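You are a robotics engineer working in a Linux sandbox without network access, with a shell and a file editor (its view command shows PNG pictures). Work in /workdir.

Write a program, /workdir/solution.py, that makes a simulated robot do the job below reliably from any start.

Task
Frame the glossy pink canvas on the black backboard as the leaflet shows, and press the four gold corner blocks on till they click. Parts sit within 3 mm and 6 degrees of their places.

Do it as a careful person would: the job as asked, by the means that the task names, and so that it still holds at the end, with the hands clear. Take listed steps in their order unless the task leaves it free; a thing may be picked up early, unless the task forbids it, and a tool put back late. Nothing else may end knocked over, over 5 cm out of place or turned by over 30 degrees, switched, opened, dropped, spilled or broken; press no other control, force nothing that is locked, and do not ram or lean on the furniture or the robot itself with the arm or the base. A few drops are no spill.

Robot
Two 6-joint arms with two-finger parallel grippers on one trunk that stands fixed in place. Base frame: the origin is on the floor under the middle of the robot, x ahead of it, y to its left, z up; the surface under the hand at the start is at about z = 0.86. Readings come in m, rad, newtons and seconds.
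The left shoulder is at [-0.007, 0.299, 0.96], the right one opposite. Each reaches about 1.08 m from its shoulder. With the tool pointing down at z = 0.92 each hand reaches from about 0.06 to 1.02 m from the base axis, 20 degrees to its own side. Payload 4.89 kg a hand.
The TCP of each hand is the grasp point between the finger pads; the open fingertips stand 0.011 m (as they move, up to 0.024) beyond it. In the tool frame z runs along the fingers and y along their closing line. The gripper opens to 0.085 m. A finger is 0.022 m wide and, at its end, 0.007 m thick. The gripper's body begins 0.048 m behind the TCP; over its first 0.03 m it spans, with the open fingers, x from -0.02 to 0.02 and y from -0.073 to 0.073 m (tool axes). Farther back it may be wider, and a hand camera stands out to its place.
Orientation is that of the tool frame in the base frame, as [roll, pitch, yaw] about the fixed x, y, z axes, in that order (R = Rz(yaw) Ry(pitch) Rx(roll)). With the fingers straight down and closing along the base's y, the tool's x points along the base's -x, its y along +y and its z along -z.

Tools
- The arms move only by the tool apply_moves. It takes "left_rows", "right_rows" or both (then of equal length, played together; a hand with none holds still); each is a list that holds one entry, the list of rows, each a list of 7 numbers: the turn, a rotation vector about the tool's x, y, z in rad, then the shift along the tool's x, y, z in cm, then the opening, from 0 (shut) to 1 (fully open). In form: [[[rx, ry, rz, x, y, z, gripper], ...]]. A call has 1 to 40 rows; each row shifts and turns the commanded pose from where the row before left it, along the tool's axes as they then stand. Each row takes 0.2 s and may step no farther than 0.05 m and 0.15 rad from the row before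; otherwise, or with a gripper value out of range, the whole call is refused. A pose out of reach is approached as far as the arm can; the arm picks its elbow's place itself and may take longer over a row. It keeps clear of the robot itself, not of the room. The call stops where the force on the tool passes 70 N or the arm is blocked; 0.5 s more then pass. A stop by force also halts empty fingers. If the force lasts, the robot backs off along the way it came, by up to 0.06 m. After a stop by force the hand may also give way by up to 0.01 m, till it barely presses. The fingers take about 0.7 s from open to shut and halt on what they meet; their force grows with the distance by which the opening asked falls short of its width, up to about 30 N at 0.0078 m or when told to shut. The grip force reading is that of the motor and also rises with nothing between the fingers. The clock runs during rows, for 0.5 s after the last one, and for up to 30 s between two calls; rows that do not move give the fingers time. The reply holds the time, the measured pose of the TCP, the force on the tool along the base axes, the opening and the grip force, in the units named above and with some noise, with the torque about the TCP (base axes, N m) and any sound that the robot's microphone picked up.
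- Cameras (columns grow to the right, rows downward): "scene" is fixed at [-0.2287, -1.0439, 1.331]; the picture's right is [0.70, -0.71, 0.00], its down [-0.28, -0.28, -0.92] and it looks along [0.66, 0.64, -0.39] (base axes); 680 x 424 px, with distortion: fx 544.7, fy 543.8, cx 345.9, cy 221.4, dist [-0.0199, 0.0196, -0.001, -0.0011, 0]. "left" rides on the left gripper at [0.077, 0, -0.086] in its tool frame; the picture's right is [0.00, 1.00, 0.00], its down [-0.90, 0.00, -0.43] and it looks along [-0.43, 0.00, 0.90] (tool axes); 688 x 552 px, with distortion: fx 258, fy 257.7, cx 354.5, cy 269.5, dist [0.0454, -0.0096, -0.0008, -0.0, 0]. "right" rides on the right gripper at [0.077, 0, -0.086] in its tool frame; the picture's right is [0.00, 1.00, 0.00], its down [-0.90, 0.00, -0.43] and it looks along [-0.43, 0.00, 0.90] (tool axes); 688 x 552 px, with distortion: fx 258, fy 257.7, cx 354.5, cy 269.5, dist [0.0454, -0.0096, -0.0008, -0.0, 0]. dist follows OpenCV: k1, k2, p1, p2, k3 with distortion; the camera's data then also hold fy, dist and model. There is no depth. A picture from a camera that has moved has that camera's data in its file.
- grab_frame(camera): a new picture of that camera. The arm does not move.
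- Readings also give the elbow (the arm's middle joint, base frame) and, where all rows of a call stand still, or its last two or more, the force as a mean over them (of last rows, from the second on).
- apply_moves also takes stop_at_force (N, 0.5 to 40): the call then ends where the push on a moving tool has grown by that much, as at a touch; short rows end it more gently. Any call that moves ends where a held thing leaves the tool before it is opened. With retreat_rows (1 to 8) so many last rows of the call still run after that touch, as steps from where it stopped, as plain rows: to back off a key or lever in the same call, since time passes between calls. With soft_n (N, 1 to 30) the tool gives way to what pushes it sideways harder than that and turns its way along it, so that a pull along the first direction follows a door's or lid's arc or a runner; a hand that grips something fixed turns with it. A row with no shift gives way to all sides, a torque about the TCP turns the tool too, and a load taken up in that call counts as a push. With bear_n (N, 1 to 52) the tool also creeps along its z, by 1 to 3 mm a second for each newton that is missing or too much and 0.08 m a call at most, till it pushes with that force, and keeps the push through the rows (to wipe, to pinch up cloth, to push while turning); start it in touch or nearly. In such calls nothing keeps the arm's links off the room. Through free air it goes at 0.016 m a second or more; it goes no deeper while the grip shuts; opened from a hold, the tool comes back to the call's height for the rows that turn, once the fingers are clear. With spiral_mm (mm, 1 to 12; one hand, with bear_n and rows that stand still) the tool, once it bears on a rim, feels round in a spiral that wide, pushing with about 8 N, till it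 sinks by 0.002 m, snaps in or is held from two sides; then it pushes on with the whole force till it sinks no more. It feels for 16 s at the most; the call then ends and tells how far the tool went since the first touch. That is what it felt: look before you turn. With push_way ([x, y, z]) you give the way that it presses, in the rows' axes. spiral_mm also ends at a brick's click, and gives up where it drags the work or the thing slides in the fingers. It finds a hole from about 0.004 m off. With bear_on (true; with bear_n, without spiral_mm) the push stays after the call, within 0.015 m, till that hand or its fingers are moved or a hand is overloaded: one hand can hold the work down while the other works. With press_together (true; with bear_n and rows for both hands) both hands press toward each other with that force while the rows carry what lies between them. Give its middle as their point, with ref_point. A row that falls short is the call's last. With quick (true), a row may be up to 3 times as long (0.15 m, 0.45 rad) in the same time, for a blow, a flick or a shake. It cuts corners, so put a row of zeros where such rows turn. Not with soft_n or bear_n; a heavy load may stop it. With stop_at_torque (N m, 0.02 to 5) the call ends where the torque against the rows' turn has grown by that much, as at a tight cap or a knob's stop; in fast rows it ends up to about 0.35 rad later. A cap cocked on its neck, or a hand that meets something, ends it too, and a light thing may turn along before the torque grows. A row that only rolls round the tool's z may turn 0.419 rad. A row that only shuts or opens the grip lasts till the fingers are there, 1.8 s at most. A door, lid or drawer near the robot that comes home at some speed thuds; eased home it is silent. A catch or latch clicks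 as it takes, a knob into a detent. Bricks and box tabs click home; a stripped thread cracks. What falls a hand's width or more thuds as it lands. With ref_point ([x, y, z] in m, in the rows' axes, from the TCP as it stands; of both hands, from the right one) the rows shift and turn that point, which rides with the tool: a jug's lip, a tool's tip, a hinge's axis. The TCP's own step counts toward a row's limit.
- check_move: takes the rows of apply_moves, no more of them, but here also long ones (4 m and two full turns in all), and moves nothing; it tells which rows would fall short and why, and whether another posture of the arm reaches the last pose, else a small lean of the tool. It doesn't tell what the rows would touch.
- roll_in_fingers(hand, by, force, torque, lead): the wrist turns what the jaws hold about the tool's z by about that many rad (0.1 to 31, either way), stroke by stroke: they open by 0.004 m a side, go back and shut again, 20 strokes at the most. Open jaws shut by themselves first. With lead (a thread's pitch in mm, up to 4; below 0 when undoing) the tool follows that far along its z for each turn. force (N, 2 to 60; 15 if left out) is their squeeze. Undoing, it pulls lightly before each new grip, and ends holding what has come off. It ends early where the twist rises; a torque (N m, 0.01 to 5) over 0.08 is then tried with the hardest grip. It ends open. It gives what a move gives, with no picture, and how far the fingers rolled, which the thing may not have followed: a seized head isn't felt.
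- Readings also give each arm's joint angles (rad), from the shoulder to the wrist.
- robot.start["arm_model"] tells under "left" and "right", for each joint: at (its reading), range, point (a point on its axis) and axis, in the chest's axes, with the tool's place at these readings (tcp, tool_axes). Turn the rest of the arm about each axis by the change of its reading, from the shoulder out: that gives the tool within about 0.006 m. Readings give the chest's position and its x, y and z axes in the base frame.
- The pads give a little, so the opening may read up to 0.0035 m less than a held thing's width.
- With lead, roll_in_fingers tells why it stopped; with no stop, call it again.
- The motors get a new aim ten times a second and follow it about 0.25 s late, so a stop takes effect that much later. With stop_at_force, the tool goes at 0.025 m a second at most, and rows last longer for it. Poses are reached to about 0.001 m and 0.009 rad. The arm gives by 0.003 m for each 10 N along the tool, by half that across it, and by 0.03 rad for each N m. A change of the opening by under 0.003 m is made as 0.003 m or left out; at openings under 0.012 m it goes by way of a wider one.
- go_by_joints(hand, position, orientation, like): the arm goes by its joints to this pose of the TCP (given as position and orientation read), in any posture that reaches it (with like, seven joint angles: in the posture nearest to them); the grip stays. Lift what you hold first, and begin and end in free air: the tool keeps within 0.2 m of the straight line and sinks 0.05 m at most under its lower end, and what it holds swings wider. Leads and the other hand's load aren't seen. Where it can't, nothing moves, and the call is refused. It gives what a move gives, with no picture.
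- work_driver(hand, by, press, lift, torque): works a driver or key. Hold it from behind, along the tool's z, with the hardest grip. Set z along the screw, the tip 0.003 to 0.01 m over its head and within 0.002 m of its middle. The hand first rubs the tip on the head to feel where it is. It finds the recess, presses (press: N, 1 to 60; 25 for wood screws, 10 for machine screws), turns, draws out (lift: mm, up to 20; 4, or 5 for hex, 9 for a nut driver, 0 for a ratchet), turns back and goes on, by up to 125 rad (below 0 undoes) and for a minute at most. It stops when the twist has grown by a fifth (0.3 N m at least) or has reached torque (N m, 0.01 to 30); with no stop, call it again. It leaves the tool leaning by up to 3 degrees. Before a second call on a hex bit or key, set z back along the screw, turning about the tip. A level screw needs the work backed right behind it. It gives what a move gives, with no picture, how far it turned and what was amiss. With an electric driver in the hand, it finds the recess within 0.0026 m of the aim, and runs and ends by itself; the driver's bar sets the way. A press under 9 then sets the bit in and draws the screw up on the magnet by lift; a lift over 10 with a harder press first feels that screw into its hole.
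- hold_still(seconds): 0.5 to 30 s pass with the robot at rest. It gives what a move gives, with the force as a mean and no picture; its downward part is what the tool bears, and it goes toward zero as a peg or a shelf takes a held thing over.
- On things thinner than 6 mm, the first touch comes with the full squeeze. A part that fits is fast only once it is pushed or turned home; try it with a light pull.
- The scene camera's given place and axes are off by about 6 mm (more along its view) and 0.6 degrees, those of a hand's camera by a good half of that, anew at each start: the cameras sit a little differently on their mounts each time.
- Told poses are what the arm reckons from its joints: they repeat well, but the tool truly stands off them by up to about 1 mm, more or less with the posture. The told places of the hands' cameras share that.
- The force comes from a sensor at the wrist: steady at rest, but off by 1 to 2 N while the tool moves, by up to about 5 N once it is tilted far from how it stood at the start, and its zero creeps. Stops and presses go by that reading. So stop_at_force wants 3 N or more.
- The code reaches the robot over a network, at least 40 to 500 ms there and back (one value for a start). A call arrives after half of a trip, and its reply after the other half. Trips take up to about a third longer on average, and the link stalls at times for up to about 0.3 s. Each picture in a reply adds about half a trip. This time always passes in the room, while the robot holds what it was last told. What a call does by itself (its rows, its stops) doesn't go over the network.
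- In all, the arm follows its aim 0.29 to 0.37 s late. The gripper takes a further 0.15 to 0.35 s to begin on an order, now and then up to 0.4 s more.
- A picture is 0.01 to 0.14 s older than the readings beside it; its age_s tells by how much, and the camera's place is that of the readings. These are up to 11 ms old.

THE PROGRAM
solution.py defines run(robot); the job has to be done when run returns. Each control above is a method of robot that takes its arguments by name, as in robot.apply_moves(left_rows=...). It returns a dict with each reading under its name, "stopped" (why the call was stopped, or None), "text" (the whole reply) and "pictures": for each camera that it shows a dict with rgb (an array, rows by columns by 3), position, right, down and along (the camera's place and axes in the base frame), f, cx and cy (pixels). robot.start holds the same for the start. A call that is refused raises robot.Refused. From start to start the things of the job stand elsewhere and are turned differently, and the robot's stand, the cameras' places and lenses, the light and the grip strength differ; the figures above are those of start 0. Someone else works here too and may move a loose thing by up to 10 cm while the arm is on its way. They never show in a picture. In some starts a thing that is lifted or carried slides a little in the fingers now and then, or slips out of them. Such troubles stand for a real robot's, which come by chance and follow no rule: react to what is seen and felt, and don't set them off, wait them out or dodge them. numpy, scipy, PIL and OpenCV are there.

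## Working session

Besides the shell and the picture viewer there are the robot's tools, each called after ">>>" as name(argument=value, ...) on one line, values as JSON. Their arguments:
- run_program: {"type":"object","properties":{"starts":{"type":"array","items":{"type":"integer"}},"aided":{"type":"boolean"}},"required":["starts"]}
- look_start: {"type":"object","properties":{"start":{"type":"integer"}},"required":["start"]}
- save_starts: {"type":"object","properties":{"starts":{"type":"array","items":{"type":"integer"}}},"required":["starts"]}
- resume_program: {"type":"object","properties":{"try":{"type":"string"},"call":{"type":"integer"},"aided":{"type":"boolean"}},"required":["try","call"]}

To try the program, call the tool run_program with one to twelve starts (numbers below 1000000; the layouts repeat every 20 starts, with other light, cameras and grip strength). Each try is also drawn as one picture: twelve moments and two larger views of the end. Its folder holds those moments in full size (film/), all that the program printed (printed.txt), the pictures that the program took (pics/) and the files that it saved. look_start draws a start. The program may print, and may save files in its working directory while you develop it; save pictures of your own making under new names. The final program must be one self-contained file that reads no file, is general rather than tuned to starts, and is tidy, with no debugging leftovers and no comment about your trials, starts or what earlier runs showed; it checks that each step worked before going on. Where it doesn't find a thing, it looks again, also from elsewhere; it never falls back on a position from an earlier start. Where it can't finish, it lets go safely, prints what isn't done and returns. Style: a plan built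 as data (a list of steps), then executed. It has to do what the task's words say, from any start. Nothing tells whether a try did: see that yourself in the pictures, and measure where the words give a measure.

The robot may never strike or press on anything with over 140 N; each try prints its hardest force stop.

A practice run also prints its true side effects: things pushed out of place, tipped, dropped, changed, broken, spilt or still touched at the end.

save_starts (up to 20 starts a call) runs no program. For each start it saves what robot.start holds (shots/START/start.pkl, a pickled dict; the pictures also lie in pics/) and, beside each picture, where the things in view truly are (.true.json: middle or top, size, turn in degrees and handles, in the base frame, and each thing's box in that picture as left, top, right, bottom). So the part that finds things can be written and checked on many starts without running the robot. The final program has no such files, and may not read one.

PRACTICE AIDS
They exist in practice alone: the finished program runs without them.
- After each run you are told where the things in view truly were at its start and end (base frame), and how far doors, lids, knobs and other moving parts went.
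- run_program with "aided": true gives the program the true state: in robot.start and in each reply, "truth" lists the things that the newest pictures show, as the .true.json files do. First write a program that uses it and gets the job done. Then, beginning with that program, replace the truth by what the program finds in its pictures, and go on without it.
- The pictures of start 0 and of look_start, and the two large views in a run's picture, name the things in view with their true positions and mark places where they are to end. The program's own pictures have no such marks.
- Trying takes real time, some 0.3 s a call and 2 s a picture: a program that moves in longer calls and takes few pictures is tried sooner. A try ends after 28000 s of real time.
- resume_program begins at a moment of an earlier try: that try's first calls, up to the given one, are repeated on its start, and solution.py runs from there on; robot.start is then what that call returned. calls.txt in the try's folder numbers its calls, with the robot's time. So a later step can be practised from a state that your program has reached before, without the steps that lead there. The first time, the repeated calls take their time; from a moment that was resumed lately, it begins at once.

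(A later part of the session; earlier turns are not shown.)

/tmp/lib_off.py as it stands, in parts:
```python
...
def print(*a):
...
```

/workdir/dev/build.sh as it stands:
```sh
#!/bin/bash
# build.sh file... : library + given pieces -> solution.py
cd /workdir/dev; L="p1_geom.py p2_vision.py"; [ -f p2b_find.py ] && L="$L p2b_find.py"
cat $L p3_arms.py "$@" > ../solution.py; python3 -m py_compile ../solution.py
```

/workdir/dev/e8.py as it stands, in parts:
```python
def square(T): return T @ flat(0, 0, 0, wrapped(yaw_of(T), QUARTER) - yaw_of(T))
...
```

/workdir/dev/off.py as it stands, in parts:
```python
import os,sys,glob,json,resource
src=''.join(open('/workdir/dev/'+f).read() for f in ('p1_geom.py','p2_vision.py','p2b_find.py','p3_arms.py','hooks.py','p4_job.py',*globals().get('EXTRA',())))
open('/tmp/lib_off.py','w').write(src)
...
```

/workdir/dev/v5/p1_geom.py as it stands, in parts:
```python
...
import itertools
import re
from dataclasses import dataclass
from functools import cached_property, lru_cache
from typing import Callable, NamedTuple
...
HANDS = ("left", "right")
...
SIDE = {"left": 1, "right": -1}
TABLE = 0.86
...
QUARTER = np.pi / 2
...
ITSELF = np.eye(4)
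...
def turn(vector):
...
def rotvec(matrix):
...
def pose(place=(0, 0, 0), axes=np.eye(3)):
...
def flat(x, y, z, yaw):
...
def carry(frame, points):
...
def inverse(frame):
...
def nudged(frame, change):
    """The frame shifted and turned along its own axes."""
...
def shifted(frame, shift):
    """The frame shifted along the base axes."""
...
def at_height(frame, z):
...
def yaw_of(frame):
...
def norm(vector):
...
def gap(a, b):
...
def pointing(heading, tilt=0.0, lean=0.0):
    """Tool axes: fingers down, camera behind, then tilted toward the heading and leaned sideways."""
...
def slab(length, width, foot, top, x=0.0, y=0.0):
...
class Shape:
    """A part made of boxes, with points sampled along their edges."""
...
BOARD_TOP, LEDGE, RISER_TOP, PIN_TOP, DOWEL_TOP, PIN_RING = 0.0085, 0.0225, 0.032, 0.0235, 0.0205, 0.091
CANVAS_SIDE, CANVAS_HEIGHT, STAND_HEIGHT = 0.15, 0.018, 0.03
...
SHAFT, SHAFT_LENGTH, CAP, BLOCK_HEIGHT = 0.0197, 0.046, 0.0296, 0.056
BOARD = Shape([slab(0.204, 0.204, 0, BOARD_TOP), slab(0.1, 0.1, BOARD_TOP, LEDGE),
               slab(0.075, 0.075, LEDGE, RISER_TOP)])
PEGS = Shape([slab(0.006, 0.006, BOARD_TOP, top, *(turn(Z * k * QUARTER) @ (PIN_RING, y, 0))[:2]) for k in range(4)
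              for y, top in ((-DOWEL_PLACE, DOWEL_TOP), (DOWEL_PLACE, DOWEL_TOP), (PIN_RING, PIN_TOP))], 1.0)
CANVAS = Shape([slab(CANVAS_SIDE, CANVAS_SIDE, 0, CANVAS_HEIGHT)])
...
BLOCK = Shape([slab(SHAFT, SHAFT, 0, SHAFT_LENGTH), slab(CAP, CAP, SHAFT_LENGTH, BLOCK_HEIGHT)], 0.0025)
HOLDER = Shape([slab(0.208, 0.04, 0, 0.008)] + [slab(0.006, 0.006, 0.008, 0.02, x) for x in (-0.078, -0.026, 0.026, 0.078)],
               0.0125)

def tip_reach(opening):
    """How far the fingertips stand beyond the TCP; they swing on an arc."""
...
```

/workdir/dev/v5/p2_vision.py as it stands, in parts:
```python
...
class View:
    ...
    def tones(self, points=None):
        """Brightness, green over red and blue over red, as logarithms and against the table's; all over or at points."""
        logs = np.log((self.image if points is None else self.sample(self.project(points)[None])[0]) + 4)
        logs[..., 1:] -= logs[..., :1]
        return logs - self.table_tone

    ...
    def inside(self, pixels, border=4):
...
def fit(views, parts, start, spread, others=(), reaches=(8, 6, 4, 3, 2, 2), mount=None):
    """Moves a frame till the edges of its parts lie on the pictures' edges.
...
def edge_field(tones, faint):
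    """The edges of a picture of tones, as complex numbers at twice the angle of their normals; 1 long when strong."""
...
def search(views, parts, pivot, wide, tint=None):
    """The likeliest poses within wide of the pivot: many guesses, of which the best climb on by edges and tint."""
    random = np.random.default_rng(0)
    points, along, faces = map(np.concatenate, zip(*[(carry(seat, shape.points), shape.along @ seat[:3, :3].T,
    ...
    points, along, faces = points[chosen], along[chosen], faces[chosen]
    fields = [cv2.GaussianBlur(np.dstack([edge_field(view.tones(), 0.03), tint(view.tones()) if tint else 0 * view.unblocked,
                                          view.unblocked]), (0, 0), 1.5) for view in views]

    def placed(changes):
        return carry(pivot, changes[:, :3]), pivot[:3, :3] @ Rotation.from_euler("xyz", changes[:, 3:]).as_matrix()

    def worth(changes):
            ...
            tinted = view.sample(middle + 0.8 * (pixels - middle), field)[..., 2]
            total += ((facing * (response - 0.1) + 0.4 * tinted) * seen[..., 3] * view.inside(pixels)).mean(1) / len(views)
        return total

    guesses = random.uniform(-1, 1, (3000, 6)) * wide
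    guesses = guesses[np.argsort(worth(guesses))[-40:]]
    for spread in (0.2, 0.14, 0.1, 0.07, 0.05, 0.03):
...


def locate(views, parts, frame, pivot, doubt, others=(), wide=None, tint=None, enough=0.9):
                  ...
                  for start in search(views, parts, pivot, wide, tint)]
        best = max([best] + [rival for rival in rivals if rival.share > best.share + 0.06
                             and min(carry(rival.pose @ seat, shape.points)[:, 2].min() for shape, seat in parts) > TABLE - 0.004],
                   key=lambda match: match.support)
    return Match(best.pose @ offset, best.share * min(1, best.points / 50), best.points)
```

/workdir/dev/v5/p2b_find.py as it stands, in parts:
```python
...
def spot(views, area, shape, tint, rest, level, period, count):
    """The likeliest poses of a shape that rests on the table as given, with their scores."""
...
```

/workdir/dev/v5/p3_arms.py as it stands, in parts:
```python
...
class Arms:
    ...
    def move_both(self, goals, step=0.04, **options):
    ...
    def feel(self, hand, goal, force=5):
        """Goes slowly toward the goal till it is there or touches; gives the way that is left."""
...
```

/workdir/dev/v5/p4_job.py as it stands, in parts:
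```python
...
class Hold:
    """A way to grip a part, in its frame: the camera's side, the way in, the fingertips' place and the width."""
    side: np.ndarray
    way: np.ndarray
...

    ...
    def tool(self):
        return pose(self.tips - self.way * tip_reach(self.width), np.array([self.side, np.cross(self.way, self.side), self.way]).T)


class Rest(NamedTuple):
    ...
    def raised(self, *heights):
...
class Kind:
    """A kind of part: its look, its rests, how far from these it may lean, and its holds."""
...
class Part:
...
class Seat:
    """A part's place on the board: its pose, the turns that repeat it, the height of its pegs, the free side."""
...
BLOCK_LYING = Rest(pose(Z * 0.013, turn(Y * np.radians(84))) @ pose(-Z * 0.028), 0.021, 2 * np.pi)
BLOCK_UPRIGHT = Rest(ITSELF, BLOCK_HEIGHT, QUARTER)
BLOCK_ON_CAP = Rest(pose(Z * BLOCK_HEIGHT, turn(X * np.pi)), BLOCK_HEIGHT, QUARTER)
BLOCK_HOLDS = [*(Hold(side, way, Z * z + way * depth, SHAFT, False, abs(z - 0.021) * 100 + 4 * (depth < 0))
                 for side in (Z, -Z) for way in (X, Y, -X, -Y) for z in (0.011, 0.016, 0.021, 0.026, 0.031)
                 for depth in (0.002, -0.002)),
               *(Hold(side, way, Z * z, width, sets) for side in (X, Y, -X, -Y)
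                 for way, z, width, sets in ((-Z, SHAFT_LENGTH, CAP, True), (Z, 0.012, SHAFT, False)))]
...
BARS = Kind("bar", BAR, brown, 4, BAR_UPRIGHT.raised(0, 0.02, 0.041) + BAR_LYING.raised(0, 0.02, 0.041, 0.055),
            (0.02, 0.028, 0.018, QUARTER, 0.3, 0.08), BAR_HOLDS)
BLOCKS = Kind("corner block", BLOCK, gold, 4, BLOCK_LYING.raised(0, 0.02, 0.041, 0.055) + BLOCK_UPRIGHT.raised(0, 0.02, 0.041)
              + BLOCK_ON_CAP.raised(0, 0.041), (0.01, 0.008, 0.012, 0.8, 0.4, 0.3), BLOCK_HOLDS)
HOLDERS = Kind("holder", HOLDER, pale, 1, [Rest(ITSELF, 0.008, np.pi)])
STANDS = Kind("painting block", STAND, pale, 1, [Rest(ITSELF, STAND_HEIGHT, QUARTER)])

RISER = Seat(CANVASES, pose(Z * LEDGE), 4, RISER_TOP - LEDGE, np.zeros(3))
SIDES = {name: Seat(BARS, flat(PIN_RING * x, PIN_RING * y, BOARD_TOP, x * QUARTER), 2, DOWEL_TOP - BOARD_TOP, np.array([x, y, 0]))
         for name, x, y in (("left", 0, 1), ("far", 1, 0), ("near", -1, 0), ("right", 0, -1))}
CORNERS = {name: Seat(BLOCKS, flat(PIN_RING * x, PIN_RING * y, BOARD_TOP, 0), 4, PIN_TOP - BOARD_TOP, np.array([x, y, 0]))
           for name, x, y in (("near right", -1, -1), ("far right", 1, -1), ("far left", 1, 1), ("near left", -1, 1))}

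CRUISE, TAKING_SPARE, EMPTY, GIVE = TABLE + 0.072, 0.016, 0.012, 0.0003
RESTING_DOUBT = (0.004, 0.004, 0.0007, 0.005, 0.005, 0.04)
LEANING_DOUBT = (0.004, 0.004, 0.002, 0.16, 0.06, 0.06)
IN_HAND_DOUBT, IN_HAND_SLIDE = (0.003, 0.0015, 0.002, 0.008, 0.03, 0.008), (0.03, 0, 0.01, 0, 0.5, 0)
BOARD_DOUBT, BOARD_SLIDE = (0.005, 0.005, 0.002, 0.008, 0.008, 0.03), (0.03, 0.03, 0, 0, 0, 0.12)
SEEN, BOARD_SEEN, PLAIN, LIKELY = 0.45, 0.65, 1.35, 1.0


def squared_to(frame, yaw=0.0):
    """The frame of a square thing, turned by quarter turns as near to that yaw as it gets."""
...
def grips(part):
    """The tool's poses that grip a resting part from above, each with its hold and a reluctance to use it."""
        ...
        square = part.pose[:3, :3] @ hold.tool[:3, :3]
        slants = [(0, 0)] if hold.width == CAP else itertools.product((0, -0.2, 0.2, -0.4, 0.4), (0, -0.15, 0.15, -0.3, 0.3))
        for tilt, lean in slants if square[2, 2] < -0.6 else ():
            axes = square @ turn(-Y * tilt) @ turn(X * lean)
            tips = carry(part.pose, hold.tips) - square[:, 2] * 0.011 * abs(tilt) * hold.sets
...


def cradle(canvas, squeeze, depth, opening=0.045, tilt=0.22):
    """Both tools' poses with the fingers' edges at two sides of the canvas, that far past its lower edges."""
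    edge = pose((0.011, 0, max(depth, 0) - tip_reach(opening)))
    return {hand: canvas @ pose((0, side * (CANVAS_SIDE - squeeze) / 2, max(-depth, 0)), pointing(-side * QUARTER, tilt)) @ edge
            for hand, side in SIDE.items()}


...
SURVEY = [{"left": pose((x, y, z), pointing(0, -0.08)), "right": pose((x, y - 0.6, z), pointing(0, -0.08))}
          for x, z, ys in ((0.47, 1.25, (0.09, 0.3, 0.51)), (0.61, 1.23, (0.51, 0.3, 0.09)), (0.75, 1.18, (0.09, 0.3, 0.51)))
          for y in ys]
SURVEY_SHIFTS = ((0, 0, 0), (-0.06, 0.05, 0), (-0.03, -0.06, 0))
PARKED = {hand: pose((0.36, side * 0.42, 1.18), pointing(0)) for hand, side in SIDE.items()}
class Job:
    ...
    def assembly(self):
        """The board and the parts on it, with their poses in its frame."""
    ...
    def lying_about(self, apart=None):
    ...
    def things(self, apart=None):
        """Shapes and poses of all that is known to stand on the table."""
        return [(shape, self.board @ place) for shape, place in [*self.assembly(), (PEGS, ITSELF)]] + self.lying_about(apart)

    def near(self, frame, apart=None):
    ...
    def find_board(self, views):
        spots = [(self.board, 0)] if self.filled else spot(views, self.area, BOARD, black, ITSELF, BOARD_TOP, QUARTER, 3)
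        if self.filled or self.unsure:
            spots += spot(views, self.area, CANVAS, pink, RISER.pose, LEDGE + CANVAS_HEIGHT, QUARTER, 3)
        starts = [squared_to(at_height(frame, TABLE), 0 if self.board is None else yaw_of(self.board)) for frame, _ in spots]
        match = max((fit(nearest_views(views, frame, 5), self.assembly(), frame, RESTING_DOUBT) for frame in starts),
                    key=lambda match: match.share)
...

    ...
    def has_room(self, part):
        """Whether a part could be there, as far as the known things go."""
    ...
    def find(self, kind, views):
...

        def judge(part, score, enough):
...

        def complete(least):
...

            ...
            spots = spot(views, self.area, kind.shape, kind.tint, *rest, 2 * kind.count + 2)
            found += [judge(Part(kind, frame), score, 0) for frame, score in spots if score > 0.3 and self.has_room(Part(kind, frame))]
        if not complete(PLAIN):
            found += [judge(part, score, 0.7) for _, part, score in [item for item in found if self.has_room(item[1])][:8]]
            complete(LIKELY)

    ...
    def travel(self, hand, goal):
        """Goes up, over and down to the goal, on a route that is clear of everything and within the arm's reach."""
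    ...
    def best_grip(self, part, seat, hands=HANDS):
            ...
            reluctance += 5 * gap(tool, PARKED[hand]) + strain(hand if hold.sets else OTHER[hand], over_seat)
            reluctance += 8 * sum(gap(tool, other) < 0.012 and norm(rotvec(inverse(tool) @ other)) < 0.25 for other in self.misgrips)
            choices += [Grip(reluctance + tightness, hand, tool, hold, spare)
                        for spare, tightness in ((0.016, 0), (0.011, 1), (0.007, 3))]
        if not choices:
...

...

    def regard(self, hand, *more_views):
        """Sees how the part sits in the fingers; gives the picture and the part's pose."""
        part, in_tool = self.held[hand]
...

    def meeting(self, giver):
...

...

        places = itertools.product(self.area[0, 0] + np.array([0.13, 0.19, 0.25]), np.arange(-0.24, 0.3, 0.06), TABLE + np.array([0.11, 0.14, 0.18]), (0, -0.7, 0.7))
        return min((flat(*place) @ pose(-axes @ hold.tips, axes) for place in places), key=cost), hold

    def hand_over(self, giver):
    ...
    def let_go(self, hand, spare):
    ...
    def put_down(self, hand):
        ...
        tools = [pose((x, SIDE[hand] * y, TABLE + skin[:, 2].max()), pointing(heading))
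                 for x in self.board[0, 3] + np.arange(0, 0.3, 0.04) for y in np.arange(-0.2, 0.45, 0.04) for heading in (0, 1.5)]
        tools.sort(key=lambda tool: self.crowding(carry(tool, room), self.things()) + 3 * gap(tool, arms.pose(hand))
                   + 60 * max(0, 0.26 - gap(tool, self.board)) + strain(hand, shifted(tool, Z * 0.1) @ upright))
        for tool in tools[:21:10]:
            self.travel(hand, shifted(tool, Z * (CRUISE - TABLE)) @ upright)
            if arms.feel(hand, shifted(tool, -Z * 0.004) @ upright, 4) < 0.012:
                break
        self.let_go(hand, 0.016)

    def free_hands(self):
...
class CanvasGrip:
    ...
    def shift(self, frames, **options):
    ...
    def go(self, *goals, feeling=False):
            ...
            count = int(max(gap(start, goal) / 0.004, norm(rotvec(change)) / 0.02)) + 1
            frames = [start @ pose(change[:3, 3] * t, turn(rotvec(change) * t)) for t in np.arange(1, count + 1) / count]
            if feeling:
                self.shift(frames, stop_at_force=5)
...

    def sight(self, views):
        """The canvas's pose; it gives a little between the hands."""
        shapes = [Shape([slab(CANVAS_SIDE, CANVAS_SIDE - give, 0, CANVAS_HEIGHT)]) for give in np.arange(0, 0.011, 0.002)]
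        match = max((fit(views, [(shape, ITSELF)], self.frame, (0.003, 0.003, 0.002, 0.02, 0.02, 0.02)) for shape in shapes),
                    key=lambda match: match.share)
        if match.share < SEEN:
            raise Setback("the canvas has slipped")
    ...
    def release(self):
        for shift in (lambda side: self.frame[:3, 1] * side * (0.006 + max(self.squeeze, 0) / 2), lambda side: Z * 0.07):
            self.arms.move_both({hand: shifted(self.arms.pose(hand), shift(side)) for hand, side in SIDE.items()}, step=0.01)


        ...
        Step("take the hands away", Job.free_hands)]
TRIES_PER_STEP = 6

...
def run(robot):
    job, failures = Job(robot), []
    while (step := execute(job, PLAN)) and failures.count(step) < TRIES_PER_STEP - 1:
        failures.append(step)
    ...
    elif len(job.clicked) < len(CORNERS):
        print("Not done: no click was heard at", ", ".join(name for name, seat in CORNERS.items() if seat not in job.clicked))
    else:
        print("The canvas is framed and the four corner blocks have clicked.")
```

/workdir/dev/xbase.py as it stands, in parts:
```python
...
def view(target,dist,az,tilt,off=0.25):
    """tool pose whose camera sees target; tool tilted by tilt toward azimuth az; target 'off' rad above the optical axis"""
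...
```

```bash
cd /workdir/dev; cat > tidy1.py <<'E'
def sub(fn, pairs):
    s = open(fn).read()
    for a, b in pairs:
        assert s.count(a) == 1, (fn, s.count(a), a)
        s = s.replace(a, b)
    open(fn, 'w').write(s)

sub('p1_geom.py', [
('''HOLDER = Shape([slab(0.208, 0.04, 0, 0.008)] + [slab(0.006, 0.006, 0.008, 0.02, x) for x in (-0.078, -0.026, 0.026, 0.078)],
               0.0125)''',
'''HOLDER = Shape([slab(0.208, 0.04, 0, 0.008),
                *(slab(0.006, 0.006, 0.008, 0.02, x) for x in (-0.078, -0.026, 0.026, 0.078))], 0.0125)'''),
('import re\n', 'import re\nfrom contextlib import suppress\n'),
])
sub('p2_vision.py', [
('''"""Brightness, green over red and blue over red, as logarithms and against the table's; all over or at points."""''',
 '''"""Logarithms of brightness, green over red and blue over red, less the table's; all over or at points."""'''),
('''    fields = [cv2.GaussianBlur(np.dstack([edge_field(view.tones(), 0.03), tint(view.tones()) if tint else 0 * view.unblocked,
                                          view.unblocked]), (0, 0), 1.5) for view in views]

''', '''
    def layers(view):
        tones = view.tones()
        tinted = tint(tones) if tint else np.zeros_like(view.unblocked)
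        return cv2.GaussianBlur(np.dstack([edge_field(tones, 0.03), tinted, view.unblocked]), (0, 0), 1.5)

'''),
('''            total += ((facing * (response - 0.1) + 0.4 * tinted) * seen[..., 3] * view.inside(pixels)).mean(1) / len(views)
''', '''            visible = seen[..., 3] * view.inside(pixels)
            total += ((facing * (response - 0.1) + 0.4 * tinted) * visible).mean(1) / len(views)
'''),
('''    guesses = random.uniform(-1, 1, (3000, 6)) * wide
''', '''    fields = [layers(view) for view in views]
    guesses = random.uniform(-1, 1, (3000, 6)) * wide
'''),
('''        best = max([best] + [rival for rival in rivals if rival.share > best.share + 0.06
                             and min(carry(rival.pose @ seat, shape.points)[:, 2].min() for shape, seat in parts) > TABLE - 0.004],
                   key=lambda match: match.support)
''', '''        points = np.concatenate([carry(seat, shape.points) for shape, seat in parts])
        better = [rival for rival in rivals
                  if rival.share > best.share + 0.06 and carry(rival.pose, points)[:, 2].min() > TABLE - 0.004]
        best = max([best, *better], key=lambda match: match.support)
'''),
])
sub('p4_job.py', [
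('''        return pose(self.tips - self.way * tip_reach(self.width), np.array([self.side, np.cross(self.way, self.side), self.way]).T)
''', '''        axes = np.array([self.side, np.cross(self.way, self.side), self.way]).T
        return pose(self.tips - self.way * tip_reach(self.width), axes)
'''),
('''    """A way to grip a part, in its frame: the camera's side, the way in, the fingertips' place and the width."""
''', '''    """A way to grip a part, in its frame.

    side is where the camera stands, way the fingers' direction, tips their place and width their gap;
    sets tells whether a part held so can be set in its seat.
    """
'''),
('''BLOCKS = Kind("corner block", BLOCK, gold, 4, BLOCK_LYING.raised(0, 0.02, 0.041, 0.055) + BLOCK_UPRIGHT.raised(0, 0.02, 0.041)
              + BLOCK_ON_CAP.raised(0, 0.041), (0.01, 0.008, 0.012, 0.8, 0.4, 0.3), BLOCK_HOLDS)
''', '''BLOCKS = Kind("corner block", BLOCK, gold, 4,
              BLOCK_LYING.raised(0, 0.02, 0.041, 0.055) + BLOCK_UPRIGHT.raised(0, 0.02, 0.041)
              + BLOCK_ON_CAP.raised(0, 0.041), (0.01, 0.008, 0.012, 0.8, 0.4, 0.3), BLOCK_HOLDS)
'''),
('''SIDES = {name: Seat(BARS, flat(PIN_RING * x, PIN_RING * y, BOARD_TOP, x * QUARTER), 2, DOWEL_TOP - BOARD_TOP, np.array([x, y, 0]))
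         for name, x, y in (("left", 0, 1), ("far", 1, 0), ("near", -1, 0), ("right", 0, -1))}
CORNERS = {name: Seat(BLOCKS, flat(PIN_RING * x, PIN_RING * y, BOARD_TOP, 0), 4, PIN_TOP - BOARD_TOP, np.array([x, y, 0]))
           for name, x, y in (("near right", -1, -1), ("far right", 1, -1), ("far left", 1, 1), ("near left", -1, 1))}

CRUISE, TAKING_SPARE, EMPTY, GIVE = TABLE + 0.072, 0.016, 0.012, 0.0003
RESTING_DOUBT''', '''SIDES = {name: Seat(BARS, flat(PIN_RING * x, PIN_RING * y, BOARD_TOP, x * QUARTER), 2, DOWEL_TOP - BOARD_TOP,
                    X * x + Y * y)
         for name, x, y in (("left", 0, 1), ("far", 1, 0), ("near", -1, 0), ("right", 0, -1))}
CORNERS = {name: Seat(BLOCKS, flat(PIN_RING * x, PIN_RING * y, BOARD_TOP, 0), 4, PIN_TOP - BOARD_TOP, X * x + Y * y)
           for name, x, y in (("near right", -1, -1), ("far right", 1, -1), ("far left", 1, 1), ("near left", -1, 1))}

CRUISE = TABLE + 0.072  # the least height at which anything is carried across the table
TAKING_SPARE = 0.016  # how much wider than a part the fingers open to take it over
EMPTY = 0.012  # shut fingers that stand closer than this hold nothing
GIVE = 0.0003  # how far the arm yields for each newton

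# Doubts about a pose, and how far it may have slid, along and about its own axes.
RESTING_DOUBT'''),
('''SEEN, BOARD_SEEN, PLAIN, LIKELY = 0.45, 0.65, 1.35, 1.0
''', '''
# The shares of its edges that make a thing seen, and the merits that make a find plain or likely.
SEEN, BOARD_SEEN = 0.45, 0.65
PLAIN, LIKELY = 1.35, 1.0
'''),
('''        slants = [(0, 0)] if hold.width == CAP else itertools.product((0, -0.2, 0.2, -0.4, 0.4), (0, -0.15, 0.15, -0.3, 0.3))
        for tilt, lean in slants if square[2, 2] < -0.6 else ():
''', '''        if square[2, 2] >= -0.6:
            continue
        slants = itertools.product((0, -0.2, 0.2, -0.4, 0.4), (0, -0.15, 0.15, -0.3, 0.3))
        for tilt, lean in [(0, 0)] if hold.width == CAP else slants:
'''),
('''    return {hand: canvas @ pose((0, side * (CANVAS_SIDE - squeeze) / 2, max(-depth, 0)), pointing(-side * QUARTER, tilt)) @ edge
''', '''    half = (CANVAS_SIDE - squeeze) / 2
    return {hand: canvas @ pose((0, side * half, max(-depth, 0)), pointing(-side * QUARTER, tilt)) @ edge
'''),
('''          for x, z, ys in ((0.47, 1.25, (0.09, 0.3, 0.51)), (0.61, 1.23, (0.51, 0.3, 0.09)), (0.75, 1.18, (0.09, 0.3, 0.51)))
          for y in ys]
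''', '''          for x, z, order in ((0.47, 1.25, 1), (0.61, 1.23, -1), (0.75, 1.18, 1)) for y in (0.09, 0.3, 0.51)[::order]]
'''),
('''        return [(shape, self.board @ place) for shape, place in [*self.assembly(), (PEGS, ITSELF)]] + self.lying_about(apart)
''', '''        framed = [(shape, self.board @ place) for shape, place in [*self.assembly(), (PEGS, ITSELF)]]
        return framed + self.lying_about(apart)
'''),
('''        spots = [(self.board, 0)] if self.filled else spot(views, self.area, BOARD, black, ITSELF, BOARD_TOP, QUARTER, 3)
        if self.filled or self.unsure:
            spots += spot(views, self.area, CANVAS, pink, RISER.pose, LEDGE + CANVAS_HEIGHT, QUARTER, 3)
        starts = [squared_to(at_height(frame, TABLE), 0 if self.board is None else yaw_of(self.board)) for frame, _ in spots]
''', '''        """Finds the board by its own outline, or by that of the canvas on it."""
        area, yaw = self.area, 0 if self.board is None else yaw_of(self.board)
        spots = [(self.board, 0)] if self.filled else spot(views, area, BOARD, black, ITSELF, BOARD_TOP, QUARTER, 3)
        if self.filled or self.unsure:
            spots += spot(views, area, CANVAS, pink, RISER.pose, LEDGE + CANVAS_HEIGHT, QUARTER, 3)
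        starts = [squared_to(at_height(frame, TABLE), yaw) for frame, _ in spots]
'''),
('''            found += [judge(Part(kind, frame), score, 0) for frame, score in spots if score > 0.3 and self.has_room(Part(kind, frame))]
        if not complete(PLAIN):
            found += [judge(part, score, 0.7) for _, part, score in [item for item in found if self.has_room(item[1])][:8]]
''', '''            guesses = [(Part(kind, frame), score) for frame, score in spots if score > 0.3]
            found += [judge(part, score, 0) for part, score in guesses if self.has_room(part)]
        if not complete(PLAIN):
            guesses = [(part, score) for _, part, score in found if self.has_room(part)]
            found += [judge(part, score, 0.7) for part, score in guesses[:8]]
'''),
('''            reluctance += 8 * sum(gap(tool, other) < 0.012 and norm(rotvec(inverse(tool) @ other)) < 0.25 for other in self.misgrips)
''', '''            reluctance += 8 * sum(gap(tool, other) < 0.012 and norm(rotvec(inverse(tool) @ other)) < 0.25
                                  for other in self.misgrips)
'''),
('''    def regard(self, hand, *more_views):
        """Sees how the part sits in the fingers; gives the picture and the part's pose."""''',
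'''    def regard(self, hand, *more_views):
        """Sees how the part sits in the fingers; gives the hand's own picture and the part's pose."""'''),
('''        places = itertools.product(self.area[0, 0] + np.array([0.13, 0.19, 0.25]), np.arange(-0.24, 0.3, 0.06), TABLE + np.array([0.11, 0.14, 0.18]), (0, -0.7, 0.7))
''', '''        places = itertools.product(self.area[0, 0] + np.array([0.13, 0.19, 0.25]), np.arange(-0.24, 0.3, 0.06),
                                   TABLE + np.array([0.11, 0.14, 0.18]), (0, -0.7, 0.7))
'''),
('''                 for x in self.board[0, 3] + np.arange(0, 0.3, 0.04) for y in np.arange(-0.2, 0.45, 0.04) for heading in (0, 1.5)]
''', '''                 for x in self.board[0, 3] + np.arange(0, 0.3, 0.04) for y in np.arange(-0.2, 0.45, 0.04)
                 for heading in (0, 1.5)]
'''),
('''            self.travel(hand, shifted(tool, Z * (CRUISE - TABLE)) @ upright)
            if arms.feel(hand, shifted(tool, -Z * 0.004) @ upright, 4) < 0.012:
                break
        self.let_go(hand, 0.016)
''', '''            with suppress(Setback):
                self.travel(hand, shifted(tool, Z * (CRUISE - TABLE)) @ upright)
                if arms.feel(hand, shifted(tool, -Z * 0.004) @ upright, 4) < 0.012:
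                    break
        else:
            arms.feel(hand, at_height(arms.pose(hand), TABLE + 0.03), 4)
        self.let_go(hand, 0.016)
'''),
('''            frames = [start @ pose(change[:3, 3] * t, turn(rotvec(change) * t)) for t in np.arange(1, count + 1) / count]
''', '''            frames = [nudged(start, np.append(change[:3, 3], rotvec(change)) * (k + 1) / count) for k in range(count)]
'''),
('''        shapes = [Shape([slab(CANVAS_SIDE, CANVAS_SIDE - give, 0, CANVAS_HEIGHT)]) for give in np.arange(0, 0.011, 0.002)]
        match = max((fit(views, [(shape, ITSELF)], self.frame, (0.003, 0.003, 0.002, 0.02, 0.02, 0.02)) for shape in shapes),
                    key=lambda match: match.share)
''', '''        widths, doubt = CANVAS_SIDE - np.arange(0, 0.011, 0.002), (0.003, 0.003, 0.002, 0.02, 0.02, 0.02)
        shapes = [Shape([slab(CANVAS_SIDE, width, 0, CANVAS_HEIGHT)]) for width in widths]
        match = max((fit(views, [(shape, ITSELF)], self.frame, doubt) for shape in shapes), key=lambda item: item.share)
'''),
('''        for shift in (lambda side: self.frame[:3, 1] * side * (0.006 + max(self.squeeze, 0) / 2), lambda side: Z * 0.07):
            self.arms.move_both({hand: shifted(self.arms.pose(hand), shift(side)) for hand, side in SIDE.items()}, step=0.01)
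''', '''        """Takes the hands apart and then up."""
        arms, apart = self.arms, self.frame[:3, 1] * (0.006 + max(self.squeeze, 0) / 2)
        arms.move_both({hand: shifted(arms.pose(hand), apart * side) for hand, side in SIDE.items()}, step=0.01)
        arms.move_both({hand: shifted(arms.pose(hand), Z * 0.07) for hand in HANDS}, step=0.01)
'''),
('TRIES_PER_STEP = 6', 'TRIES_PER_STEP = 8'),
('''    job, failures = Job(robot), []
''', '''    """Goes through the plan, from the top again after each setback, till it is done or a step has failed too often."""
    job, failures = Job(robot), []
'''),
('''        print("Not done: no click was heard at", ", ".join(name for name, seat in CORNERS.items() if seat not in job.clicked))
''', '''        silent = [name for name, seat in CORNERS.items() if seat not in job.clicked]
        print("Not done: no click was heard from these corner blocks:", ", ".join(silent))
'''),
])
E
python3 tidy1.py && ./build.sh p4_job.py && awk 'length>120{print FNR": "$0}' ../solution.py; wc -l ../solution.py; cd /workdir; python3 - <<'E'
import importlib.util, sys, numpy as np
def load(p,n):
    s=importlib.util.spec_from_file_location(n,p); m=importlib.util.module_from_spec(s); sys.modules[n]=m; s.loader.exec_module(m); return m
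open('/tmp/old.py','w').write(''.join(open('/workdir/dev/v5/'+f).read() for f in ('p1_geom.py','p2_vision.py','p2b_find.py','p3_arms.py','p4_job.py')))
a,b=load('/tmp/old.py','a'),load('/workdir/solution.py','b')
print(max(abs(x[h]-y[h]).max() for x,y in zip(a.SURVEY,b.SURVEY) for h in x), len(b.SURVEY), abs(a.HOLDER.points-b.HOLDER.points).max())
print([abs(a.cradle(np.eye(4),.003,d)['left']-b.cradle(np.eye(4),.003,d)['left']).max() for d in (.005,-.004)])
for m in (a,b): print(len(list(m.grips(m.Part(m.BLOCKS,m.shifted(m.BLOCK_LYING.pose,m.Z*.86))))), len(list(m.grips(m.Part(m.BARS,np.eye(4))))))
E
```

```text
1553 ../solution.py
0.0 9 0.0
[np.float64(0.0), np.float64(0.0)]
500 250
500 250
```

```bash
cd /workdir/dev; ./build.sh hooks.py p4_job.py hooks2.py; df -h /workdir | tail -1; du -sh /workdir/runs
```

```text
/dev/vda        252G  4.9G   77G   6% /
3.4G	/workdir/runs
```

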